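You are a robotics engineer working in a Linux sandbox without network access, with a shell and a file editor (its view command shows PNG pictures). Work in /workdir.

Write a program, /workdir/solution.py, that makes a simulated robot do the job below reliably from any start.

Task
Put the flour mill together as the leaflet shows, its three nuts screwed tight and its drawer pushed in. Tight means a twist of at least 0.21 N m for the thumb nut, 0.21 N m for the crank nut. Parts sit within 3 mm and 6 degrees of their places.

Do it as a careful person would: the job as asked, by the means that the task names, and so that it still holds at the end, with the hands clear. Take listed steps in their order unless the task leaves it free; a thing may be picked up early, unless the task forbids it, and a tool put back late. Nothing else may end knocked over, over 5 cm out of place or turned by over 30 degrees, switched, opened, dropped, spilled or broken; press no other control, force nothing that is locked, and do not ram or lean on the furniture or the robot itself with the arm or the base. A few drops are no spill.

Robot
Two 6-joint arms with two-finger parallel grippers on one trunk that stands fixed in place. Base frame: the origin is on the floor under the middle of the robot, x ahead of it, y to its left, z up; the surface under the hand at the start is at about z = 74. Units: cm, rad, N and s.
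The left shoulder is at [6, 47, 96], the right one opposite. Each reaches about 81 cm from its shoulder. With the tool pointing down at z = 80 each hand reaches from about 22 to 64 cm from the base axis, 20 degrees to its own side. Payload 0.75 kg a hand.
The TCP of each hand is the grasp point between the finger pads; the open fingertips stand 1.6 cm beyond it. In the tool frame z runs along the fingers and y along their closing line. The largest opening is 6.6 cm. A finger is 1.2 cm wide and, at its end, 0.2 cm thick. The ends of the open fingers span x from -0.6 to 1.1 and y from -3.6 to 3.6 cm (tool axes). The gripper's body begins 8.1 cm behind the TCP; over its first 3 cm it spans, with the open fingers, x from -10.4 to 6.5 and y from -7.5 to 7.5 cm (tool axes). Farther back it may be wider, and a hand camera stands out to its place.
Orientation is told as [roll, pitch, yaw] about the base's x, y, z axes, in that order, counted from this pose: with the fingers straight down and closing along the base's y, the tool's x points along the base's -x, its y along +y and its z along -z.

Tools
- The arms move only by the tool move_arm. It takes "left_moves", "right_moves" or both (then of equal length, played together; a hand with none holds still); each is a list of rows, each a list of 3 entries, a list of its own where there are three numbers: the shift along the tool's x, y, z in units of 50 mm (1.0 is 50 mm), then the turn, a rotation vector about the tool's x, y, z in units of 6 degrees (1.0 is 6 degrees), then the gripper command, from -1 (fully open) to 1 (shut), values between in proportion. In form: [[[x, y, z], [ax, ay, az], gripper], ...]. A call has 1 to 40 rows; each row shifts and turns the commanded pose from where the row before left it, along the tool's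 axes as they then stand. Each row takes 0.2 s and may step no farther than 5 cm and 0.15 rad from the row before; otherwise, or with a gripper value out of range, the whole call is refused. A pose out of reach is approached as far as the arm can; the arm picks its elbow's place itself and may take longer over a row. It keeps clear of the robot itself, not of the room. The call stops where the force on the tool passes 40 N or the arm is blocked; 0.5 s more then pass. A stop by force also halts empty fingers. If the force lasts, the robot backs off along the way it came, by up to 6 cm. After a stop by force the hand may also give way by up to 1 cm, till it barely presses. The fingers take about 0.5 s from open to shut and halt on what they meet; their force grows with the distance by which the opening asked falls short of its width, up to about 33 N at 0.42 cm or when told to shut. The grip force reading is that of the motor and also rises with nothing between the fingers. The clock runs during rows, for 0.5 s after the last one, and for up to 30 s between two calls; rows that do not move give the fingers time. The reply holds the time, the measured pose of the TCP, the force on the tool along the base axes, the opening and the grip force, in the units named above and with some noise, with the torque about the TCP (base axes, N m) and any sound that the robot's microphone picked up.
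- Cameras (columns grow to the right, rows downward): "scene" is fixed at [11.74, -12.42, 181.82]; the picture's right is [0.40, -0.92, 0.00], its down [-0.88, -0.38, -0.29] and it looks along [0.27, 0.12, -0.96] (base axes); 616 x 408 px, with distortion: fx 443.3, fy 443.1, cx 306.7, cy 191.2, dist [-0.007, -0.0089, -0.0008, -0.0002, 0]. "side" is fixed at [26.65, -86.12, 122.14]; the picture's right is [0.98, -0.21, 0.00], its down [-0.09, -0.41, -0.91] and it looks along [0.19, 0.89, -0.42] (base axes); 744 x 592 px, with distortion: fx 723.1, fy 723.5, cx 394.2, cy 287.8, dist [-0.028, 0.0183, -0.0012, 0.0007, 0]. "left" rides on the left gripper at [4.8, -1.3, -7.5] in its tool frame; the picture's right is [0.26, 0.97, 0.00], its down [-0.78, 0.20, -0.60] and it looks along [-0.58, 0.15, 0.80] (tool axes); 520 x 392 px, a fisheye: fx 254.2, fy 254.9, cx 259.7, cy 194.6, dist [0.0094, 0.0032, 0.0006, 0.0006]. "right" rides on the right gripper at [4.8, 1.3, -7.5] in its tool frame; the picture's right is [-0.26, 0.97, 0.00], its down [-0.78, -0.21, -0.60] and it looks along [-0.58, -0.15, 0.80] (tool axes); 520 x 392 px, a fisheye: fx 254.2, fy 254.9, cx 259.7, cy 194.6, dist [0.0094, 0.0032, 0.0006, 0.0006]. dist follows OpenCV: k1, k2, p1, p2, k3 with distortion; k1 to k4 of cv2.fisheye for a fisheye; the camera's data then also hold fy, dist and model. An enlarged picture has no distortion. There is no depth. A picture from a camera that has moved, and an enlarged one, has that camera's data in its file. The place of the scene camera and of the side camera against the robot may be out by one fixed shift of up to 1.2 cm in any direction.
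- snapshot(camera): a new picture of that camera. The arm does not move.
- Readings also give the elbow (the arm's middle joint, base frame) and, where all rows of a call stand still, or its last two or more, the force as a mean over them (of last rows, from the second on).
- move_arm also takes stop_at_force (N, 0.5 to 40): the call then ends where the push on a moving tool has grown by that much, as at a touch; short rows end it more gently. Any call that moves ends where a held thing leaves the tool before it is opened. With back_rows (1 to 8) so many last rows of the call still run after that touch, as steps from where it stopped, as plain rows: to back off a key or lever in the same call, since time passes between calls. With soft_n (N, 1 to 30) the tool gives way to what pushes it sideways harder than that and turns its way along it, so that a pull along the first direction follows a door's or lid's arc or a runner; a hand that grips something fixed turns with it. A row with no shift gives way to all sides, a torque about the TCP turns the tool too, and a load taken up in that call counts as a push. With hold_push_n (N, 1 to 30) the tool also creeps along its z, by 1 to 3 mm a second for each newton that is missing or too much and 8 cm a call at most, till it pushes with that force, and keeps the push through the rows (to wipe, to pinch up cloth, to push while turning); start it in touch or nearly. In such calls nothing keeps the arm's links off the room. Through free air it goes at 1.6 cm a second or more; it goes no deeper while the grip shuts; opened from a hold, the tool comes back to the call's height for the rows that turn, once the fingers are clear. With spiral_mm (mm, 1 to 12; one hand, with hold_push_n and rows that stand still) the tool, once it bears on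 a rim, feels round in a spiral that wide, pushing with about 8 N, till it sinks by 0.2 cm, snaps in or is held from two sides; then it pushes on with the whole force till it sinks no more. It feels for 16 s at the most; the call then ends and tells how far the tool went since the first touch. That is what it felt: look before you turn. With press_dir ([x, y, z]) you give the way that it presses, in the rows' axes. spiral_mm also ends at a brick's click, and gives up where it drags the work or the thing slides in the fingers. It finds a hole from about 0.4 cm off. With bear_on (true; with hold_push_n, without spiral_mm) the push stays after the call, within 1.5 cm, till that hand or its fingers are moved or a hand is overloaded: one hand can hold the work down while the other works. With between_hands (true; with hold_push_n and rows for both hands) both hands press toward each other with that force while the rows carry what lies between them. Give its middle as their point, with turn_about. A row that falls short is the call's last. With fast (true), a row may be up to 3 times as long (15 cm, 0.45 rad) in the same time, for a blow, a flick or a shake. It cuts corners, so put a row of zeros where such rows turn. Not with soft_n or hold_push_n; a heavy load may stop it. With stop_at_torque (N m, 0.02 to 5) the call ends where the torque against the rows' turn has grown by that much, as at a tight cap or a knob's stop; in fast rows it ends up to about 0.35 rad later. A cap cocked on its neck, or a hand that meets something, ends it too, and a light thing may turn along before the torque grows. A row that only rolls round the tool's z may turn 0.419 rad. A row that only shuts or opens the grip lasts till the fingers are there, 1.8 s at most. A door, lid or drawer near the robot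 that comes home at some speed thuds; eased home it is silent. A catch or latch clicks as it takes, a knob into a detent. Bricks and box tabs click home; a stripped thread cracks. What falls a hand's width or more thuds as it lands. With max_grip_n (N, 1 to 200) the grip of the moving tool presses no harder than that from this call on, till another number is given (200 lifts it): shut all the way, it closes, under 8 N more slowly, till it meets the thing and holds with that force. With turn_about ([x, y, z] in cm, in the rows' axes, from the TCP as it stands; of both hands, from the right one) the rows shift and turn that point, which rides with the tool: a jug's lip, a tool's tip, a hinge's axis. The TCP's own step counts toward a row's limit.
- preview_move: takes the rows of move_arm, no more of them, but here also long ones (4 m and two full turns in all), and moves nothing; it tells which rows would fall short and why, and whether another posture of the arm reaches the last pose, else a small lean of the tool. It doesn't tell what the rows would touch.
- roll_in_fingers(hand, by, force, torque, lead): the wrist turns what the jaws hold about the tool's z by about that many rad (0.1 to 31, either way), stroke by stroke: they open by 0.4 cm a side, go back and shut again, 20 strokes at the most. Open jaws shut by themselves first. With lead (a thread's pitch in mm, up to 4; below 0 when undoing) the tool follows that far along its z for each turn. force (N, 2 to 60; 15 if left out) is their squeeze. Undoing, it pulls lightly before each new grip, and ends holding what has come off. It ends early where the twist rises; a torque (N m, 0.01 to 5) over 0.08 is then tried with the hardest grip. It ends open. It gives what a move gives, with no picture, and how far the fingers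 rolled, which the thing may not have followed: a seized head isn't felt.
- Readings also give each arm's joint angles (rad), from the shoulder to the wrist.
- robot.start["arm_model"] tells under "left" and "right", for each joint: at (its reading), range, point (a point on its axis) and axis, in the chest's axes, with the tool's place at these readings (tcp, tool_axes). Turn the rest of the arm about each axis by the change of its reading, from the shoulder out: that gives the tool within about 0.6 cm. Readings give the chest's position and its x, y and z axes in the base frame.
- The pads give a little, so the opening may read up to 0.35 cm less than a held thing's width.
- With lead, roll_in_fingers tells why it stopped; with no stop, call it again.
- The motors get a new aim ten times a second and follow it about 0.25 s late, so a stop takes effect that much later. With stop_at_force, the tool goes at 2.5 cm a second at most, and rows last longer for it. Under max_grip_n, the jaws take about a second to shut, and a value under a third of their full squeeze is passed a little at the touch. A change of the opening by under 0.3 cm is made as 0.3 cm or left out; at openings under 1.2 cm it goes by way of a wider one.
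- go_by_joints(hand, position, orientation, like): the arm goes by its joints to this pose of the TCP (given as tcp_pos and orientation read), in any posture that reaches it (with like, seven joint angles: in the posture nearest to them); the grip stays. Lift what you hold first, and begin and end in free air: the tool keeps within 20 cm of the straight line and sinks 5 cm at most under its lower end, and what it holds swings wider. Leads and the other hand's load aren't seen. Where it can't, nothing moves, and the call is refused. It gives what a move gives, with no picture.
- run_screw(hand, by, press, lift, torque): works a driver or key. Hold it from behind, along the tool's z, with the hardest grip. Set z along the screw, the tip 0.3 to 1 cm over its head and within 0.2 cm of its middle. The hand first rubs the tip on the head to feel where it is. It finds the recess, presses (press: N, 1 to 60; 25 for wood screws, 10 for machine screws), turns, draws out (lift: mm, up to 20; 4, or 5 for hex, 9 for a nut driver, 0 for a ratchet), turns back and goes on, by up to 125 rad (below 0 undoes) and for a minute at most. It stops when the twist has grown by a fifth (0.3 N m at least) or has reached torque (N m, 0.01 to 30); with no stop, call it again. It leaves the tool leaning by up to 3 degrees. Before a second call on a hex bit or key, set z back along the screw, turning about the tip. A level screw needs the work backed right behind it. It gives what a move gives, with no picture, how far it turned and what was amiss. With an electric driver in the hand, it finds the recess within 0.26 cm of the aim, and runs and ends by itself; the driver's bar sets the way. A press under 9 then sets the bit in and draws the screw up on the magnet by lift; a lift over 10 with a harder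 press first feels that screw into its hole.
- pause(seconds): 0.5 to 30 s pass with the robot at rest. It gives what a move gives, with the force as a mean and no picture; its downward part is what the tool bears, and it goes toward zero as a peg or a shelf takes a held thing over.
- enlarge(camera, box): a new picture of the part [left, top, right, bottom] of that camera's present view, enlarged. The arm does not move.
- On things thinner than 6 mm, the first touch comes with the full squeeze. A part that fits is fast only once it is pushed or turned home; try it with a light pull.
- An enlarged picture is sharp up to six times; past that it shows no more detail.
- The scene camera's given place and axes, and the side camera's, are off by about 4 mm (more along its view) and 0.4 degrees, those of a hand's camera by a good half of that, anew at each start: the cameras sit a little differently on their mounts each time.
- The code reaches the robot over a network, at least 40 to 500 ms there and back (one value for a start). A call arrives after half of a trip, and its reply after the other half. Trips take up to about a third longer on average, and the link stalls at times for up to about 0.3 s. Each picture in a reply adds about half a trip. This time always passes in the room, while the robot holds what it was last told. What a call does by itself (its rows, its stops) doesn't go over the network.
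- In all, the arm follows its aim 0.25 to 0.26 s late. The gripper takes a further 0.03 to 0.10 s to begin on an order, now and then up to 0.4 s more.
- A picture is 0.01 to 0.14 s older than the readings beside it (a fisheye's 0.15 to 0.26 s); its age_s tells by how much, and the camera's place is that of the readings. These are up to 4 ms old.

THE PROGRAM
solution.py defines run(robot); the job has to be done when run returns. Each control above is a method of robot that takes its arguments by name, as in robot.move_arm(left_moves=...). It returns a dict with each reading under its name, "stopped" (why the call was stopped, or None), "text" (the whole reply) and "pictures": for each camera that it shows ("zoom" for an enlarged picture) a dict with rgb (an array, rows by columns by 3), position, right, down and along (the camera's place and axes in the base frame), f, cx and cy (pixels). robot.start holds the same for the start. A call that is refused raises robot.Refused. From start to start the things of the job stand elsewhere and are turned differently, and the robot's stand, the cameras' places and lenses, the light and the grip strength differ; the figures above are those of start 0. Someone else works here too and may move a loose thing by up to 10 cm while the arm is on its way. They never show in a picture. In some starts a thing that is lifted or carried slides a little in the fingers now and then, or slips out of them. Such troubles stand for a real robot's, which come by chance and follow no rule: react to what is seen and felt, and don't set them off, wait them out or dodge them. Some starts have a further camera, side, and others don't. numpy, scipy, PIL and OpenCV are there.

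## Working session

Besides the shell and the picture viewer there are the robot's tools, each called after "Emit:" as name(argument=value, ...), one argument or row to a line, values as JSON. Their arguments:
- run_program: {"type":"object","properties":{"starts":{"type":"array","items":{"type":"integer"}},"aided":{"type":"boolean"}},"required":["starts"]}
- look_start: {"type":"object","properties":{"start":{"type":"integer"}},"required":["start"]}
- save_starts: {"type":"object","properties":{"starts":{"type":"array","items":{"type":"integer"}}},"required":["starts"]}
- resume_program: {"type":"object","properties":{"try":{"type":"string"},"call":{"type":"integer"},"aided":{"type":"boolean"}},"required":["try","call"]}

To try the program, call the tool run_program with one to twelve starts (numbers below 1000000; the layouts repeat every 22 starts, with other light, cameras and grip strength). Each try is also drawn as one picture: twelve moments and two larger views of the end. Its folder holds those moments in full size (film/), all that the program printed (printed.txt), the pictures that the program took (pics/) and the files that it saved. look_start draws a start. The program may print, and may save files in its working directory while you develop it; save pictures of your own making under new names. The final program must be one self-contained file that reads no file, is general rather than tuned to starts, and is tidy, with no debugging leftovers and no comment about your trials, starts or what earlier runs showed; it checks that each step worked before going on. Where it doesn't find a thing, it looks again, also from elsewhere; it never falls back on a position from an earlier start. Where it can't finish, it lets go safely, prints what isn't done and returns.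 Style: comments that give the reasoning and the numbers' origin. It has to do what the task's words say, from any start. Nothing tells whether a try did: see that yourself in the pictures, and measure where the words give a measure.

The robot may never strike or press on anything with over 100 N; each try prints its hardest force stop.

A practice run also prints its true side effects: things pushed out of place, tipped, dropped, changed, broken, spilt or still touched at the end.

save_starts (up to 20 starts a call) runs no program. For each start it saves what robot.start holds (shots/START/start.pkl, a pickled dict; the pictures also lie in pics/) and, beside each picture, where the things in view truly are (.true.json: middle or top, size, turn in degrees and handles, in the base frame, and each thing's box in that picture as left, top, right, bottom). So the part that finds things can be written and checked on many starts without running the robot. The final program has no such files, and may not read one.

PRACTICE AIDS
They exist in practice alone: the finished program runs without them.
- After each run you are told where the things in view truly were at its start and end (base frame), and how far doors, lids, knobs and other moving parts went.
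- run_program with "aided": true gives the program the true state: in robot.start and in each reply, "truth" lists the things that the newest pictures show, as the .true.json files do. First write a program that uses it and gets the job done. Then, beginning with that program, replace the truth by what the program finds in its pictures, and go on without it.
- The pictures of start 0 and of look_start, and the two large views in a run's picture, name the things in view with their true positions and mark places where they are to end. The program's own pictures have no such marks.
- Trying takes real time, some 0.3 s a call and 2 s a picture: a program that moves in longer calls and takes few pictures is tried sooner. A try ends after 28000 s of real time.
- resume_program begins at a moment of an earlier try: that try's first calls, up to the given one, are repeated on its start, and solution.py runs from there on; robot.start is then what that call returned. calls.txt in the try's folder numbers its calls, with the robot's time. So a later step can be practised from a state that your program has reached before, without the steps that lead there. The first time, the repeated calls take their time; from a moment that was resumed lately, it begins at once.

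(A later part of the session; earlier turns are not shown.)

```bash
cd /workdir; cat src/82_plan.py src/85_nuts.py src/87_crank.py
```

```text
# ---------------------------------------------------------------------------
# Which arm, and which hold
# ---------------------------------------------------------------------------

Plan = collections.namedtuple("Plan", "ease arm hold here there")   # here, there: the part's turns
MIDDLE = (36, 0)     # both arms reach this spot with room to turn the hand


def best_plan(here, there):
    """From each arm's options at two places, the best way from the one to the other, or None."""
    plans = [Plan(here[arm][hold][0] + there[arm][hold][0], arm, hold, here[arm][hold][1], there[arm][hold][1])
             for arm in here for hold in here[arm] if hold in there[arm]]
    return max(plans, key=lambda plan: plan.ease, default=None)


def spaces(world, *without):
    """Each arm's space once the other arm is parked."""
    return {arm: Space(world, arm, (world.other(arm), *without)) for arm in world.arms}


def both(world, thing, T, clear=LIFT, fold=None, without=(), makeshift=False):
    return {arm: options(space, thing, T, holds_of(thing.kind, makeshift), clear, fold)
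            for arm, space in spaces(world, thing, *without).items()}


def ways_to_take(world, thing, without=()):
    """The options where the part is now; makeshift ones only if it has toppled, or if the mill bars all others."""
    if not is_toppled(thing.pose):
        here = both(world, thing, thing.pose, without=without)
        if any(here.values()) or any(both(world, thing, thing.pose, without=world.loose()).values()):
            return here
    return both(world, thing, thing.pose, without=without, makeshift=True)


def take(world, thing, plan, lift=LIFT):
    park(world, world.other(plan.arm))
    thing.relabel(plan.here)
    note('  take', thing.kind, plan.arm.side, plan.hold, round(plan.ease, 2), round(plan.here / DEG), round(plan.there / DEG))
    pick(world, plan.arm, thing, plan.hold, lift)


def free_places(world, thing, near, keep_off=(), lying=False):
    """Poses on the bare table with room for the fingers, the nearest to a spot first."""
    others = [apply(t.pose, t.cloud) for t in world.things if t.known and t is not thing] + list(keep_off)
    taken = cKDTree(np.concatenate([*others, world.fence])[:, :2])
    poses = attitudes(thing, (45 if lying else 22.5) * DEG, not lying, lying)
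    for spot in sorted(itertools.product(np.arange(28, 58, 3.0), np.arange(-51, 43, 3.0)),
                       key=lambda spot: math.dist(spot, near[:2])):
        for T in (shifted(T, (*spot, TABLE)) for T in poses):
            points = apply(T, thing.cloud[::4])[:, :2]
            if world.on_table(points) and taken.query(points, distance_upper_bound=3)[0].min() > 2.0:
                yield T


def put_down(world, arm, place):
    """Set the held part on the table, feeling for it."""
    thing, way = arm.held, Way(world, arm, inverse(world.base.pose) @ place, pose(R=place[:3, :3].T), 0.5)
    travel(world, arm, way.hand_at(2.0))
    survey(world, arm)
    world.look(arm.side, thing, slips(arm))
    way.go(0.7)
    way.sink(-0.6, 0.3, 0.0)
    thing.fell = is_toppled(place) or lean_of(inverse(place) @ thing.pose) > 5 * DEG
    let_go(world, arm, None)
    turn = rot((0, 0, yaw_of(thing.pose @ inverse(place))))
    thing.reset(None, pose((*thing.pose[:2, 3], place[2, 3]), turn @ place[:3, :3]), np.zeros(6))
    thing.loosen(PUSHED[0])
    confirm(world, arm, thing)


def best_relay(world, thing, near, there=None, keep_off=(), lying=False):
    """The best way to a free place near a spot, from which the part can go on with one of the options `there`.

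    Returns (the ease of the worse half, the first half's plan, the place), or None.
    """
    here, room, found = ways_to_take(world, thing), spaces(world, thing), []

    def plan_via(place, end):
        return {arm: options(room[arm], thing, place, end[arm], LIFT) for arm in world.arms}

    places = free_places(world, thing, near, keep_off, lying) if any(here.values()) else ()
    for place in itertools.islice(places, 48 if lying else None):     # there is no end of ways to lie
        second = best_plan(plan_via(place, there), there) if there else Plan(0.0, *[None] * 4)
        first = second and best_plan(here, plan_via(place, here))
        if first:
            found.append((first.ease + second.ease, min(first.ease, second.ease), first, place))
            if len(found) >= (8 if lying or max(choice[1] for choice in found) > -2 else 30):
                break
    return max(found, key=lambda choice: choice[0])[1:] if found else None


def relay(world, thing, found):
    """Carry out what best_relay has found; False if that is nothing."""
    if found:
        _, plan, place = found
        note('  aside', thing.kind, place[:2, 3], round(yaw_of(place) / DEG), round(lean_of(place) / DEG))
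        take(world, thing, plan)
        put_down(world, plan.arm, spun(place, plan.there))
    return bool(found)


def disc(x, y, radius):
    return np.concatenate([at_height(circle(r, x, y), TABLE) for r in np.arange(1, radius, 2)])


def neighbours(world, thing, points, within=np.inf):
    """The other loose parts, by their distance from some points."""
    tree = cKDTree(points)
    apart = {t: tree.query(apply(t.pose, t.cloud))[0].min() for t in world.loose() if t is not thing}
    return [t for t in sorted(apart, key=apart.get) if apart[t] < within]


def set_aside(world, thing, keep_off=(), depth=2):
    """Move a part, if possible not into the middle; or else a neighbour that hems it in. False if neither can be done."""
    near = thing.pose[:3, 3]
    return (relay(world, thing, best_relay(world, thing, near, keep_off=[*keep_off, disc(*MIDDLE, 10)])
                  or best_relay(world, thing, near, keep_off=keep_off))
            or make_room(world, thing, keep_off, depth))


def make_room(world, thing, keep_off=(), depth=2):
    """Where its neighbours keep the hands from a part, move the nearest of them. False if that cannot help."""
    def count(*without):
        return sum(map(len, ways_to_take(world, thing, without).values()))

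    near, now = neighbours(world, thing, apply(thing.pose, thing.cloud))[:3], count()
    keep_off = [disc(*apply(thing.pose, thing.mesh.middle)[:2], 12), *keep_off]
    return any(count(*others) > now and set_aside(world, others[0], keep_off, depth - 1)
               for others in ([[t] for t in near] + [near[:2], near] if depth else ()))


def clear_middle(world, thing):
    """Make room in which the part can go from hand to hand. False if there is nothing to move."""
    return any(set_aside(world, other, [disc(*MIDDLE, 14)]) for other in neighbours(world, thing, [(*MIDDLE, TABLE)], 12))


def bring_nearer(world, thing, there, count, lying=False):
    """One move toward a place from which the part can go on; `count` such moves have gone before."""
    def anywhere_else():     # it may take two relays
        return relay(world, thing, best_relay(world, thing, MIDDLE, None, [apply(thing.pose, thing.cloud)], lying))

    in_reach = any(ways_to_take(world, thing).values())
    if not (in_reach and (relay(world, thing, best_relay(world, thing, MIDDLE, there, lying=lying))
                          or count % 3 and clear_middle(world, thing) or anywhere_else() or clear_middle(world, thing))
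            or make_room(world, thing)):
        raise Trouble(f"no hand can get at the {thing.kind}")


def stand_up(world, thing):
    """Set a part that has toppled on its foot; if need be, by way of another of its sides."""
    for count in range(4):
        if is_toppled(thing.pose) and not relay(world, thing, best_relay(world, thing, MIDDLE)):
            upright = both(world, thing, flat(*MIDDLE, TABLE), fold=ROUND, without=world.things, makeshift=True)
            bring_nearer(world, thing, upright, count, lying=True)


def fetch(world, thing, goal, clear, fold=None, failed=()):
    """Pick the part up in a hold that also suits its goal, and return that plan.

    A part that lies the wrong way, or by the wrong arm, is first set down elsewhere.
    The holds of the plans that have `failed` are taken only if there are no others.
    """
    if thing.kind != "spindle":     # which is too slender to stand on the table
        stand_up(world, thing)
    lying = is_toppled(thing.pose)
    there = both(world, thing, goal, clear, fold, makeshift=lying)
    if not any(there.values()):
        raise Trouble(f"no hand can reach the {thing.kind}'s place")
    for plan in failed:
        if sum(map(len, there.values())) > 1:
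            there[plan.arm].pop(plan.hold, None)
    for count in range(9):
        plan = best_plan(ways_to_take(world, thing), there)
        if not plan:
            bring_nearer(world, thing, there, count, lying)
            continue
        easier = plan.ease < -2.7 and count < 2 and best_relay(world, thing, MIDDLE, there, lying=lying)
        if not (easier and easier[0] >= plan.ease + 1 and relay(world, thing, easier)):
            take(world, thing, plan)
            return plan
    raise Trouble(f"no hand can take the {thing.kind} to its place")


def lay_by(world, arm):
    """Set the held part down at the nearest place that the hand can get to as it holds it."""
    thing, space = arm.held, Space(world, arm)
    for lying in (False, True):
        for place, turn in itertools.product(free_places(world, thing, MIDDLE, lying=lying), turns(KINDS[thing.kind].fold)):
            hand = spun(place, turn) @ inverse(thing.local)
            if (ease(space, [hand, backed(hand, 3.0), raised(hand, 2.0)], min(arm.gap + 1.6, WIDEST)) or -9) > -1.5:
                return put_down(world, arm, spun(place, turn))
    raise Trouble(f"there is no place to set the {thing.kind} down")
# ---------------------------------------------------------------------------
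# Nuts. The hand cannot stand upright over the mill, which is too far away for
# that; so it stays tilted and swings about the thread's axis, stroke by stroke.
# ---------------------------------------------------------------------------

SWING_STEP = 7.5 * DEG
PITCH = 0.1          # of an M6 thread
Swing = collections.namedtuple("Swing", "merit hold first last")


def best_swing(world, arm, nut, without=(), also=()):
    """The best clockwise stroke, of 45 to 135 degrees, on a nut that sits on its thread; or None."""
    space, n = Space(world, arm, (nut, *without), also), round(2 * math.pi / SWING_STEP)
    axis = world.base.pose @ flat(*nut.local[:3, 3])
    swings = []
    for hold in KINDS[nut.kind].holds:
        eases = [ease(space, [raised(spun(axis, k * SWING_STEP) @ hold.hand, by) for by in (0, -0.3)], hold.opening)
                 for k in range(n)]
        for first, length in itertools.product(range(n), range(6, 19)):
            run = [eases[(first - k) % n] for k in range(length + 1)]
            if None not in run:
                swings.append(Swing(2 * math.log(length) + 0.5 * (min(run) + np.mean(run)) - hold.toll,
                                    hold, first * SWING_STEP, (first - length) * SWING_STEP))
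    return max(swings, key=lambda swing: swing.merit, default=None)


class Spanner:
    """A hand at work on a nut whose seat is a pose in the base's axes."""

    def __init__(self, world, arm, nut, seat, swing):
        self.world, self.arm, self.nut, self.seat, self.hold = world, arm, nut, seat, swing.hold
        # The twist is read about every 33 degrees, so that it is not always at the same spot of the nut's eight sides.
        self.marks = np.linspace(swing.first, swing.last, round((swing.first - swing.last) / (33 * DEG)) + 1)
        self.angle = swing.first
        self.most = 0.0       # the greatest twist felt

    @property
    def height(self):
        return self.nut.local[2, 3] - self.seat[2, 3]

    def hand_at(self, angle, by=0.0):
        return self.world.base.pose @ flat(*self.seat[:2, 3], self.nut.local[2, 3] + by, angle) @ self.hold.hand

    def swing(self, goal, by=0.0):
        """Returns the moment about the vertical (N m) at the end. Briskly, because a grip that slips creeps."""
        angles = np.linspace(self.angle, goal, int(abs(goal - self.angle) / 0.13) + 2)[1:]
        self.angle = goal
        self.arm.follow([self.arm.need(self.hand_at(angle, by)) for angle in angles], self.arm.opening > 0)
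        return self.arm.reply[self.arm.side + "_moment"][2]

    def look(self):
        """The mill creeps over the table under the side loads of the strokes."""
        world, nut = self.world, self.nut
        world.base.loosen(sigmas((0.04, 0.04, 0), (0, 0, 0.3)))
        nut.loosen(sigmas((0, 0, 0.04), 0))
        world.belief.forget(nut.index[5:], [10 * DEG])
        picture = world.close_up(self.arm.side, nut, border=2.0)
        world.see(picture, world.base, PUSHED)
        if not world.see(picture, nut, (sigmas((0.01, 0.01, 0.3), 0.1),)):
            raise Trouble(f"the {nut.kind} is not seen on its thread")

    def turn(self, mark):
        """With the nut gripped, go on to the mark; returns the moment there."""
        sunk = min(PITCH * (self.angle - mark) / (2 * math.pi), max(self.height, 0))
        self.nut.local = flat(*self.nut.local[:3, 3] - sunk * UP, mark)
        return self.swing(mark, -0.15)     # bearing down a little starts the thread

    def stroke(self, idle, near):
        """Grip and turn once. Near the seat, add up the signs that the nut is tight; 1 is enough.

        A moment is read to about 0.1 N m, so it takes one of 0.45, or two of 0.33, or three of 0.29.
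        A nut that stands fast may also work its way out of the fingers.
        """
        arm, nut = self.arm, self.nut
        close_in(arm, self.hand_at(self.angle), 0.15)
        shut_on(arm, nut, self.hold.width)
        for mark, bias in list(zip(self.marks[1:], idle))[0 if near else -1:]:
            try:
                moment = self.turn(mark) - bias
            except Trouble:
                if not near or arm.gap > 1.0:     # anything but the nut's slipping out
                    raise
                nut.tightness += 0.25
                return
            self.most = max(self.most, moment)
            nut.tightness += 4 * max(0.0, moment - 0.2)
            note('   stroke', 'h %.2f gap %.2f twist %.2f tight %.2f' % (self.height, arm.gap, moment, nut.tightness))
            if nut.tightness >= 1:
                return


def screw_down(world, arm, nut, seat, swing):
    """Run the nut down and tighten it, till the fingers feel well over the 0.21 N m that are asked for."""
    spanner = Spanner(world, arm, nut, seat, swing)
    marks = spanner.marks
    arm.grip(swing.hold.opening)
    travel(world, arm, backed(spanner.hand_at(marks[0]), 3.0))
    survey(world, arm)
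    spanner.look()
    arm.follow(arm.line(spanner.hand_at(marks[0]), 0.6))
    # The joints' own friction shows in the moment; a stroke with open fingers tells how much of it.
    idle = [spanner.swing(mark) for mark in marks[1:]]
    note('   swing', arm.side, marks / DEG, 'idle', np.array(idle))
    turned, start = 0.0, spanner.height
    for count in itertools.count():
        spanner.swing(marks[0])
        near = spanner.height < 0.15
        if near or count % 2 == 0:
            spanner.look()
        if turned > (start - max(spanner.height, 0)) / PITCH * 2 * math.pi + 6 * math.pi:
            raise Trouble(f"the {nut.kind} turns, but does not draw tight")
        turned += marks[0] - marks[-1]
        spanner.stroke(idle, near)
        if nut.tightness >= 1:
            break
        arm.grip(swing.hold.opening)
    withdraw(arm, swing.hold.opening)
    spanner.look()
    if spanner.height > 0.25:
        nut.tightness = 0.0
        raise Trouble(f"the {nut.kind} binds above its seat")
    print(f"A {nut.kind} is tight: it stood a twist of {spanner.most:.2f} N m.")


def tighten_thumb_nut(world, nut, seat):
    swings = [(best_swing(world, arm, nut, (world.other(arm),)), arm) for arm in world.arms]
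    swing, arm = max(swings, key=lambda pair: pair[0].merit if pair[0] else -np.inf)
    if not swing:
        raise Trouble("no hand can turn the thumb nut")
    park(world, world.other(arm))
    screw_down(world, arm, nut, seat, swing)
# ---------------------------------------------------------------------------
# The crank by its knob, and the drawer's last push
# ---------------------------------------------------------------------------

KNOB_HOLDS = pinches((CRANK_ARM, 0, 4.0), 2.6, (35, 42, 25))


def arc(first, last, step=SWING_STEP):
    return np.linspace(first, last, int(abs(last - first) / step) + 2)


def crank_at(world, angle):
    return world.base.pose @ flat(0, 0, CRANK_FOOT, angle)


def knob_strokes(world, arm, crank, goal):
    """For each hold on the knob, how far it takes the crank toward the goal: (merit, hold, angles)."""
    space, now = Space(world, arm, without=(crank, world.other(arm))), yaw_of(crank.local)
    short = wrap(goal - now)
    for hold, whole in itertools.product(KNOB_HOLDS, (short, short - math.copysign(2 * math.pi, short))):
        start = crank_at(world, now) @ hold.hand
        eases, angles = [ease(space, [start, backed(start, HOVER)], hold.opening)], [now]
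        if eases[0] is None:
            continue
        for angle in arc(now, now + whole)[1:]:
            T = crank_at(world, angle) @ hold.hand
            eases.append(ease(space, [T, backed(T, 3.0)], hold.opening))
            if eases[-1] is None or eases[-1] < -2.5:
                break
            angles.append(angle)
        left = abs(now + whole - angles[-1])
        if len(angles) > 1:
            yield min(eases[:len(angles)]) - hold.toll - 2 * left - 3 * (left > 0.01), hold, angles


def grip_knob(world, arm, crank, hold):
    park(world, world.other(arm))
    reach_for(world, arm, crank, hold)
    shut_on(arm, crank, hold.width)


def seat_crank(world, crank, angle, doubt):
    """Till its nut is tight, the crank droops by up to 4 degrees on the square."""
    crank.reset(world.base, flat(0, 0, CRANK_FOOT, angle), sigmas(0.05, (1.0, 3.0, doubt)))


def lead_crank(world, arm, crank, hand, first, last):
    """The burr drags and the arm is soft, so the hand is led on by as much as it stays behind."""
    angles = arc(first, last, 0.1)[1:]
    for _ in range(3):
        arm.follow([arm.need(crank_at(world, angle) @ hand) for angle in angles], free=False)
        x, y, _ = apply(inverse(world.base.pose) @ arm.pose @ inverse(hand), (CRANK_ARM, 0, 4.0))
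        behind = wrap(last - math.atan2(y, x))
        note('      behind', behind / DEG)
        if abs(behind) < 1.0 * DEG:
            break
        angles = angles[-1] + np.clip(behind, -0.1, 0.1) * np.array([0.5, 0.9])
    arm.relax()
    world.base.loosen(PUSHED[0] / 3)
    seat_crank(world, crank, last - behind, 2)


def turn_crank(world, crank, goal, within):
    """Swing the crank to this angle in the base's axes; the hand turns with it, so that nothing slips."""
    for _ in range(6):
        if abs(wrap(goal - yaw_of(crank.local))) < within:
            return
        strokes = [(stroke, arm) for arm in world.arms for stroke in knob_strokes(world, arm, crank, goal)]
        if not strokes:
            break
        (_, hold, angles), arm = max(strokes, key=lambda pair: pair[0][0])
        note('   crank', arm.side, round(angles[0] / DEG), round(angles[-1] / DEG))
        grip_knob(world, arm, crank, hold)
        lead_crank(world, arm, crank, hold.hand, angles[0] + wrap(yaw_of(crank.local) - angles[0]), angles[-1])
        withdraw(arm, hold.opening)
        survey(world, arm)
        confirm(world, arm, crank)
    raise Trouble("the crank cannot be turned to its place")


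def holding_plans(world, nut, holder):
    """How this hand can hold the knob while the other turns the nut: (merit, holder, the crank's angle, hold)."""
    crank, = world.all("crank")
    # The crank lies along the bridge, toward the holder; best where it is also to end.
    angle = 0.0 if apply(inverse(world.base.pose), holder.shoulder)[0] > 0 else math.pi
    arm = world.other(holder)
    space = Space(world, holder, (crank, arm))
    for hold in KNOB_HOLDS:
        # The soft arm gives way by about 2 cm under the nut's twist.
        poses = [crank_at(world, angle - give) @ hold.hand for give in (0, 2 / CRANK_ARM)]
        worth = ease(space, poses + [backed(poses[0], HOVER)], hold.opening)
        if worth is not None and worth > -1.5:
            clouds = [body_cloud(holder, holder.need(T), hold.width) for T in poses]
            swing = best_swing(world, arm, nut, (crank, holder), clouds + [apply(crank_at(world, angle), crank.cloud)])
            if swing:
                yield swing.merit + worth - hold.toll - 0.3 * angle, holder, angle, hold


def tighten_crank_nut(world, nut, seat):
    """The spindle would turn with the nut, so the other hand holds the crank meanwhile."""
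    crank, = world.all("crank")
    plans = [plan for holder in world.arms for plan in holding_plans(world, nut, holder)]
    if not plans:
        raise Trouble("no hand can hold the crank while the other turns its nut")
    _, holder, angle, hold = max(plans, key=lambda plan: plan[0])
    turn_crank(world, crank, angle, 12 * DEG)     # the rest is done in the holding grip
    grip_knob(world, holder, crank, hold)
    try:
        lead_crank(world, holder, crank, hold.hand, angle + wrap(yaw_of(crank.local) - angle), angle)
        arm, given = world.other(holder), holder.need(crank_at(world, angle - 2 / CRANK_ARM) @ hold.hand)
        swing = best_swing(world, arm, nut, also=[body_cloud(holder, given, hold.width)])
        if not swing:
            raise Trouble("there is no room to turn the crank nut")
        screw_down(world, arm, nut, seat, swing)
        park(world, arm)
    finally:
        withdraw(holder, hold.opening)
        seat_crank(world, crank, yaw_of(crank.local), 6)
    confirm(world, holder, crank)


def push_drawer(world, drawer, seat):
    """Push the drawer home, with a fingertip on its front at either side of the knob."""
    plans = []
    for arm, tilt in itertools.product(world.arms, (42, 35, 48)):
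        R = tool_axes(math.pi / 2, tilt * DEG)
        hand = pose((0, -3.81, 2.5) - R @ (FINGER[-1][1], 0, TIP), R)
        poses = [drawer.pose @ shifted(hand, (0, -1.0, 0)), world.base.pose @ seat @ shifted(hand, (0, -0.5, 0))]
        worth = ease(Space(world, arm, without=(drawer, world.other(arm))), poses, 4.0)
        if worth is not None:
            plans.append((worth - 0.1 * norm(arm.pose[:3, 3] - poses[0][:3, 3]), arm, hand))
    if not plans:
        raise Trouble("no hand can push the drawer")
    _, arm, hand = max(plans, key=lambda plan: plan[0])
    park(world, world.other(arm))
    reach_for(world, arm, drawer, Hold(shifted(hand, (0, -1.0, 0)), 2.5, 0.0))
    inward = world.base.pose[:3, 1]
    for push in (2.0, 5.0, 9.0):     # the mill itself slides at about 15 N
        home = world.base.pose @ seat @ hand
        arm.follow(arm.line(shifted(home, 0.2 * inward), 0.35), False, push * inward, PAD)
        arm.follow(arm.line(shifted(home, -2.0 * inward), 0.6), free=False)
        drawer.reset(world.base, seat, sigmas((0.08, 0.1, 0.02), 0.3))
        picture = world.close_up(arm.side, drawer, border=2.0)
        world.see(picture, world.base, PUSHED[:1])
        seen = world.see(picture, drawer, (sigmas((0.1, 0.4, 0.02), 1), sigmas((0.1, 1.5, 0.05), 1)))
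        note('   drawer', push, seen, drawer.local[:3, 3] - seat[:3, 3])
        if seen and drawer.local[1, 3] > seat[1, 3] - 0.2:
            return
    raise Trouble("the drawer does not go home")
```

```bash
cd /workdir; cat src/88_base.py src/90_job.py
```

```text
# ---------------------------------------------------------------------------
# Moving the base. It is too heavy to lift, but slides when led by a stud.
# ---------------------------------------------------------------------------

STUD_WIDTH = 0.65
STUD_HOLDS = pinches((0, 0, PLATE_TOP + 2.5), 2.5, (42, 35, 50))     # opened wide, for the base is seen from afar only
STRENGTH = 7.5     # N m about its waist; beyond that an arm gives way so far that it counts as blocked
Move = collections.namedtuple("Move", "poses holds force")
FOOT = np.array(block(np.linspace(-8.5, 8.5, 18), np.linspace(-6.2, 6.2, 13), (0,)))
RUN_IN = np.array(block((-4, 0, 4), np.linspace(-22, -7, 6), (0,)))     # the drawer's
# The steps that leave the wrist the least choice: where it may be, in the base's axes, and how far
# from a shoulder that may lie (cm, seen from above) with the elbow still bent by half a radian.
WRISTS = [([(0, 14.9, 0), (0, -14.9, 0)], 55.8),      # housing
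          ([(14.6, 0, 0), (-14.6, 0, 0)], 55.8),      # bridge
          ([(STUD_X, 0, 0)], 70.0), ([(-STUD_X, 0, 0)], 70.0),     # spacers, from any side
          ([(0, -20, 0)], 57.0)]                      # drawer


def footprint(thing):
    """The thing seen from above, as far as it is lower than the base's top."""
    cloud = apply(thing.pose, thing.cloud)
    return cKDTree(cloud[cloud[:, 2] < TABLE + 8, :2])


def crowds(outline, points, room):
    return outline.query(points[:, :2], distance_upper_bound=room)[0].min() < room


def awkwardness(world, T, fixtures):
    """How badly the base stands at T: mostly the cm by which the work lies beyond easy reach."""
    shoulders = np.array([arm.shoulder[:2] for arm in world.arms])

    def far(points):
        return np.linalg.norm(apply(T, points)[:, None, :2] - shoulders, axis=2)

    over = sum(max(0.0, far(points).min() - most) for points, most in WRISTS)
    over += np.maximum(far([(0, 0, 0)]) - 69.5, 0).sum()     # the crank's nut takes both hands
    over += 2 * max(0.0, SHELF_X + 1 - apply(T, (0, -24.3, 0))[0])     # the hand's camera, as it brings the drawer
    return over + 20 * any(crowds(outline, apply(T, RUN_IN), 1.5) for outline in fixtures)


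def cramp(world, T):
    """More of the same, but slower to work out: the housing passes between the studs in few holds only,
    and with the base at T all of them may call for a wrist that is stretched straight."""
    hands = [raised(T, PLATE_TOP) @ hold.hand for hold in pinches((0, 0, 2.6), 5.8, (42, 48), (90, 270))]
    found = [posture(arm, [hand, backed(hand, HOVER), raised(hand, 7.5), raised(hand, 15)])
             for arm in world.arms for hand in hands]
    return 3 * max(0.0, -1.1 - max((option[0] for option in found if option), default=-5))


@functools.lru_cache(None)
def base_moves():
    """The moves in the base's own axes, with the holds that can lead it so, and the force that it takes.

    One stud is led at a set angle to the studs' line; the other follows like a bicycle's rear wheel.
    The pads would slip, so the stud has to go the way they close. The base slides at 18 N, and pivots at 10.
    """
    moves = []
    for side in (-1, 1):
        holds = clear_of(base_mesh(), [Hold(shifted(hold.hand, (side * STUD_X, 0, 0)), hold.width, hold.toll)
                                       for hold in STUD_HOLDS])
        for steer in np.arange(-120, 121, 30) * DEG:
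            motion = side * np.array([math.cos(steer), math.sin(steer), 0])
            stud = pose((side * STUD_X, 0, 0))
            step = stud @ flat(*1.5 * motion, 1.5 * math.sin(steer) / (2 * STUD_X)) @ inverse(stud)
            askew = {hold: 1 - abs(hold.hand[:3, 1] @ motion) for hold in holds}
            apt = [Hold(hold.hand, hold.width, hold.toll + 8 * askew[hold]) for hold in holds if askew[hold] < 0.15]
            force = motion * math.hypot(18 * math.cos(steer), 10 * math.sin(steer))
            moves += [Move([np.linalg.matrix_power(step, k) for k in range(count + 1)], apt, force)
                      for count in (2, 3, 4, 5, 6, 8, 10)]
    return moves


def stud_hold(room, start, move, strength):
    """The best (ease, arm, hold) to make this move from this pose of the base, or None."""
    plans = []
    for (arm, space), hold in itertools.product(room.items(), move.holds):
        hands = [start @ T @ hold.hand for T in move.poses]
        strain = max(abs(np.cross(hands[k][:3, 3] - arm.shoulder, (start @ move.poses[k])[:3, :3] @ move.force)[2]) / 100
                     for k in (0, -1))
        worth = None if strain > strength else ease(space, [backed(hands[-1], 3.0), backed(hands[0], HOVER), *hands], hold.opening)
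        if worth is not None and worth > -2.5:
            plans.append((worth - hold.toll, arm, hold))
    return max(plans, key=lambda plan: plan[0], default=None)


def next_move(world, strength):
    """The first of the one or two moves that help most for their trouble; or None.

    With it come the parts that are in its way, and the ground that both moves sweep.
    """
    base, moves = world.base, base_moves()
    loose = {t: footprint(t) for t in world.loose() if apply(t.pose, t.cloud)[:, 2].min() < TABLE + 0.2}
    fixtures = [footprint(t) for t in world.things if t.kind in ("board", "leaflet")]
    room, now = spaces(world, base, *loose), awkwardness(world, base.pose, fixtures) + cramp(world, base.pose)

    def toll(k):
        return 0.8 + 0.05 * len(moves[k].poses)

    @functools.lru_cache(None)
    def end(chain):
        return end(chain[:-1]) @ moves[chain[-1]].poses[-1] if chain else base.pose

    @functools.lru_cache(None)
    def in_the_way(chain):
        """The parts that the last move of the chain would meet; None if it cannot be made."""
        start, move = end(chain[:-1]), moves[chain[-1]]
        swept = np.concatenate([apply(start @ T, FOOT) for T in move.poses[1:]])
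        if world.on_table(swept[:, :2]) and not any(crowds(outline, swept, 0.8) for outline in fixtures):
            if stud_hold(room, start, move, strength):
                return frozenset(t for t, outline in loose.items() if crowds(outline, swept, 0.8))
        return None

    firsts = [(k,) for k in range(len(moves)) if now > 1.0 and in_the_way((k,)) is not None]
    chains = firsts + [first + (k,) for first in firsts for k in range(len(moves))]
    best = now, None
    for cost, chain in sorted((awkwardness(world, end(chain), fixtures) + sum(map(toll, chain)), chain) for chain in chains):
        if cost < best[0] and in_the_way(chain) is not None:
            cost += cramp(world, end(chain)) + 0.4 * len(in_the_way(chain[:1]) | in_the_way(chain))
            best = min(best, (cost, chain), key=lambda pair: pair[0])
    if best[1] is None:
        return None
    note('base move', round(now, 1), round(best[0], 1), *[np.r_[end(best[1][:k + 1])[:2, 3], yaw_of(end(best[1][:k + 1])) / DEG] for k in range(len(best[1]))], [t.kind for t in in_the_way(best[1][:1])])
    ground = [apply(end(best[1][:k]) @ T, FOOT) for k, number in enumerate(best[1]) for T in moves[number].poses]
    return moves[best[1][0]], in_the_way(best[1][:1]), ground


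def lead(arm, before, after, push):
    """Take the gripped stud from one pose of the hand to the next. Returns the push (N) that this took."""
    forward = unit(apply(after, PAD) - apply(before, PAD))
    while push < 30 and has_width(arm, STUD_WIDTH):
        arm.follow(arm.line(after, 0.6), False, push * forward, PAD)
        behind = arm.miss(after, PAD)[:3] @ forward
        note('   drag', round(push), round(behind, 2), arm.gap, arm.reply[arm.side + "_ft_force"])
        push += float(np.clip(3 * behind, -3, 4))
        if behind < 0.8:
            return push
    raise Trouble("the base does not slide")


def drag(world, arm, hold, move):
    """Lead the base along, as far as the arm gets; then find it anew. False if the arm was not up to it."""
    base = world.base
    park(world, world.other(arm))
    reach_for(world, arm, base, hold)
    shut_on(arm, base, STUD_WIDTH)
    path, push, done = [base.pose @ T for T in move.poses], 4.0, False
    with contextlib.suppress(Trouble):
        for before, after in zip(path, path[1:]):
            if arm.angles_for(after @ hold.hand, 0.05) is None:
                break
            push = lead(arm, before @ hold.hand, after @ hold.hand, push)
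            base.reset(None, after, PUSHED[1])
        done = True
    arm.relax()
    withdraw(arm, hold.opening)
    park(world, arm)
    base.known = False
    find_all(world)
    return done


def place_base(world):
    """Where the base stands too far off for one arm, or with its opening turned away, move it first."""
    strength = STRENGTH
    for _ in range(6):
        found = next_move(world, strength)
        if not found:
            return
        move, in_the_way, ground = found
        for thing in sorted(in_the_way, key=lambda thing: -thing.mesh.middle[2]):
            while crowds(footprint(thing), np.concatenate(ground), 0.8):
                if not set_aside(world, thing, ground):
                    raise Trouble(f"the {thing.kind} is in the base's way")
        plan = stud_hold(spaces(world, world.base), world.base.pose, move, 1.05 * strength)
        if not plan:
            raise Trouble("no hand can get at the base's studs")
        if not drag(world, *plan[1:], move):
            strength *= 0.8
# ---------------------------------------------------------------------------
# The job
# ---------------------------------------------------------------------------

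# The leaflet's steps. seat: the part's foot in the base's axes, from the heights of what lies under it;
# gates: how far above that it meets the tip of a stud, a shoulder or a hole; low: where the hand lets go.
# lead: how far before the first gate its way begins; the drawer's is short, or the hand would meet the shelf.
Step = collections.namedtuple("Step", "name kind seat gates low lead", defaults=(0.0, 2.5))
STEPS = [
    Step("lower bushing", "bushing", (0, 0, 5.75), [1.05]),
    Step("spindle", "spindle", (0, 0, 5.85), [1.8]),
    Step("cone burr", "burr", (0, 0, 8.2), [13.15, 2.45]),
    Step("burr housing", "housing", (0, 0, PLATE_TOP), [12.2]),
    Step("first spacer", "spacer", (STUD_X, 0, 7.56), [11.44]),
    Step("second spacer", "spacer", (-STUD_X, 0, 7.56), [11.44]),
    Step("hopper", "hopper", (0, 0, 10.72), [10.6, 0.68]),
    Step("bridge", "bridge", (0, 0, 16.36), [5.0, 2.64]),
    Step("upper bushing", "bushing", (0, 0, 16.31), [5.04, 1.05]),
    Step("first thumb nut", "thumb nut", (-STUD_X, 0, 17.36), [1.64], 0.65),
    Step("second thumb nut", "thumb nut", (STUD_X, 0, 17.36), [1.64], 0.65),
    Step("crank", "crank", (0, 0, CRANK_FOOT), [3.05, 1.77]),
    Step("crank nut", "crank nut", (0, 0, 20.3), [1.05], 0.65),
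    Step("drawer", "drawer", (0, -2.16, 1.2), [9.5], 4.2, 1.2),
]
TRIES = 8


class Fitting:
    """One step of the leaflet, with what is known about it from one try to the next."""

    def __init__(self, world, step):
        self.world, self.step = world, step
        self.thing = self.plan = self.way = None
        self.failed = []       # plans whose holds did not get the part to its place
        self.on = False
        self.axes = pose(R=rot((math.pi / 2, 0, 0))) if step.kind == "drawer" else np.eye(4)
        self.fold = {"crank": 4, "crank nut": ROUND}.get(step.kind, KINDS[step.kind].fold)

    @property
    def seat(self):
        world, yaw = self.world, 0.0
        if self.step.kind == "spindle":  # its square is set so that either hand can bring the crank straight on
            left, right = (apply(inverse(world.base.pose), arm.shoulder) for arm in world.arms)
            yaw = np.angle(sum(np.exp(4j * math.atan2(y, x)) for x, y, _ in (left, right))) / 4
        elif self.step.kind in ("burr", "crank"):
            yaw = yaw_of(world.all("spindle")[0].local)
        return flat(*self.step.seat, yaw)

    @property
    def course(self):
        """The pose at which the hand lets go, and the shift from there to where the way begins."""
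        frame, step = self.world.base.pose @ self.seat, self.step
        out = (frame @ self.axes)[:3, 2]
        return shifted(frame, step.low * out), (step.gates[0] + step.lead - step.low) * out

    def choose(self):
        """Of two like parts, the one that is easier to bring; the one on this stud's side is preferred."""
        world = self.world
        loose = [thing for thing in world.all(self.step.kind) if thing.parent is None]
        if len(loose) == 1:
            return loose[0]
        there = both(world, loose[0], *self.course)

        def worth(thing):
            plan = best_plan(both(world, thing, thing.pose), there)
            aside = apply(inverse(world.base.pose), thing.pose[:3, 3])[0]
            return (plan.ease if plan else -20) + 0.01 * self.step.seat[0] * aside
        return max(loose, key=worth)

    def way_for(self, arm, turn):
        # The drawer has 0.4 cm of room above it; it is carried in at half of that.
        seat = raised(spun(self.seat, turn), 0.2 * (self.step.kind == "drawer"))
        return Way(self.world, arm, seat, self.axes, self.step.gates[0] + 0.15)

    def take_up(self):
        """Get the part into a hand, and onto its way."""
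        world, thing, gate = self.world, self.thing, self.step.gates[0]
        if thing.parent in world.arms and not self.way.is_open(self.step.low, gate + self.step.lead):
            self.way = None
            lay_by(world, thing.parent)    # it has slid, and needs a new hold
        if thing.parent is world.base:    # it is stuck on its way
            here = both(world, thing, thing.pose, 0 * UP)
            plan = best_plan(here, here)
            if not plan:
                raise Trouble(f"no hand can get at the {thing.kind}")
            take(world, thing, plan, 0 * UP)
            now = yaw_of(inverse(world.base.pose @ self.seat) @ thing.pose)
            self.way = self.way_for(plan.arm, now - wrap(now, 2 * math.pi / self.fold))
            return
        if thing.parent is None:
            self.way = None
            self.plan = fetch(world, thing, *self.course, self.fold, self.failed)
            self.way = self.way_for(self.plan.arm, self.plan.there)
        try:
            self.way.approach(gate, self.step.lead)
        except NoWay:
            self.way = None                # so the part is set down before the next try
            self.failed.append(self.plan)
            raise
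        if not self.way.is_open(self.step.low, gate + 1.0):
            raise Trouble(f"the {thing.kind} has slid in the fingers")

    def put_on(self):
        world, thing, step = self.world, self.thing, self.step
        self.take_up()
        way = self.way
        pass_gates(way, step.gates)
        if "nut" in step.kind:   # it stops where its thread takes
            way.sink(step.low - 0.1, 0.5, 3.0)
        else:
            work_down(way, step.low + 0.25, 1.5, 6.0)
            way.go(step.low - 0.1, push=2.0 * (step.low == 0))
        note('   seat', way.offset[:3], way.offset[3:] / DEG)
        if not let_go(world, way.arm, world.base):
            thing.known = False
            raise Trouble(f"the {thing.kind} is not seen in its place")
        self.check()

    def check(self):
        """The part is to sit within 3 mm and 6 degrees; once seen there, it is known to rest on its seat."""
        thing, step = self.thing, self.step
        x, y, height = apply(inverse(self.seat @ self.axes), thing.local[:3, 3])
        note('   check', step.name, round(x, 2), round(y, 2), round(height, 2), round(lean_of(thing.local) / DEG, 1), round(yaw_of(thing.local) / DEG))
        lean = lean_of(thing.local)     # on a crank that droops, it lifts the hub's middle
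        if math.hypot(x, y) > 0.5 or lean > 8 * DEG or height > step.low + (0.5 if step.low else 0.25 + 1.1 * lean):
            raise Trouble(f"the {thing.kind} is not home")
        place = apply(self.seat @ self.axes, (0, 0, height if step.low else 0))
        thing.reset(self.world.base, flat(*place, yaw_of(thing.local)), sigmas(0.03, (0.25, 0.25, 2)))
        if step.kind == "crank":
            seat_crank(self.world, thing, yaw_of(thing.local), 2)
        self.on = True

    def secure(self):
        world, thing, kind = self.world, self.thing, self.step.kind
        if kind == "thumb nut":
            tighten_thumb_nut(world, thing, self.seat)
        elif kind == "crank nut":
            tighten_crank_nut(world, thing, self.seat)
        elif kind == "drawer":
            push_drawer(world, thing, self.seat)
        if "nut" in kind:
            thing.local = self.seat
        if kind not in ("spindle", "crank"):     # these two go on turning
            world.absorb(thing)

    def sort_out(self):
        """After a mishap: get the hands free of the work, and learn where the part is now."""
        thing, way, gate = self.thing, self.way, self.step.gates[0]
        free_hands(self.world, way and way.arm)
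        if way and way.arm.held and norm(way.offset[:2]) < 3.5 and way.height < gate + 1.0:
            way.aside = np.zeros(3)
            way.go(gate + 1.5)
        if way and not thing.known and not self.on:
            self.seek_on_way()

    def seek_on_way(self):
        """A part that left the fingers over its place has slid down to its seat, or to one of its gates."""
        world, thing, way = self.world, self.thing, self.way
        for name in (way.arm.side, "side", "scene"):
            for height in [self.step.low] + self.step.gates if name in world.cameras else []:
                thing.reset(world.base, way.seat @ self.axes @ pose(height * UP) @ inverse(self.axes), SLID[0])
                picture = world.close_up(name, thing, border=2.0)
                world.see(picture, world.base, PUSHED[:1])
                if world.see(picture, thing, SLID[1:]) and thing.support > 0.45:
                    thing.known = True
                    return
        thing.hang_on(None)
        thing.fell = True

    def attempt(self):
        find_all(self.world)
        if not self.thing or self.thing.parent is None:
            self.thing = self.choose()
        if not self.on and self.thing.parent is self.world.base:
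            with contextlib.suppress(Trouble):
                self.check()
        if not self.on:
            self.put_on()
        self.secure()


def holds_still(world, arm):
    """Whatever keeps the fingers apart is still between them, however it has slid."""
    arm.grip(0)
    if arm.gap < 0.15:
        return False
    world.look(arm.side, arm.held, [(2.5 ** 2) * slip for slip in map(arm.held.wander, slips(arm))], 2.0)
    return True


def get_clear(world, arm):
    """Open an empty hand, and draw it back from whatever it is near."""
    if arm.opening == 0:
        arm.grip(arm.gap + 1.5)
    if Space(world, arm).hand_room(arm.pose, arm.q, arm.gap) < 1.0:
        arm.follow(arm.line(raised(backed(arm.pose, 3.0), 0.5), 0.6), free=False)


def free_hands(world, busy=None):
    """Set down what is still in a hand, other than the busy one, and draw the empty hands clear."""
    for arm in world.arms:
        if arm.held and not holds_still(world, arm):
            arm.held.hang_on(None)
            arm.held.known, arm.held.fell, arm.held = False, True, None
        if not arm.held:
            get_clear(world, arm)
    for arm in world.arms:
        if arm.held and arm is not busy:
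            lay_by(world, arm)


def keep_at(name, attempt, sort_out):
    for left in range(TRIES - 1, -1, -1):
        try:
            if left < TRIES - 1:
                sort_out()
            return attempt()
        except Trouble as trouble:
            if not left:
                raise
            print(f"{name}: {trouble}; trying again")


def prepare(world):
    """Fold the arms away, out of the cameras' view, and learn how the hands' cameras sit."""
    for arm in world.arms:
        arm.rest()
        arm.follow(joint_line(arm.q, arm.need(rest_pose(arm))))     # up and outward, over everything
        world.set_camera(arm)


def leave(world):
    """Set down whatever is still in a hand, and take the hands away."""
    with contextlib.suppress(Trouble):
        free_hands(world)
    for arm in world.arms:
        with contextlib.suppress(Trouble):
            if not arm.held:
                park(world, arm)


def run(robot):
    world, to_do = World(robot), list(STEPS)

    def all_clear():
        free_hands(world)
        find_all(world)

    try:
        prepare(world)
        keep_at("kit", lambda: (find_all(world), get_bearings(world)), all_clear)
        try:
            keep_at("base", lambda: place_base(world), all_clear)
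        except Trouble as trouble:     # the job may still be done where it stands
            print(f"base: {trouble}; it stays where it is")
            all_clear()
        while to_do:
            note('#####', to_do[0].name, world)
            fitting = Fitting(world, to_do[0])
            keep_at(to_do[0].name, fitting.attempt, fitting.sort_out)
            to_do.pop(0)
        keep_at("crank", lambda: turn_crank(world, world.all("crank")[0], 0.0, 2.5 * DEG), all_clear)
        print("The mill is put together.")
    except Trouble as trouble:
        print(f"Stopped: {trouble}. Not done: {', '.join(step.name for step in to_do) or 'aligning the crank'}.")
    leave(world)
```

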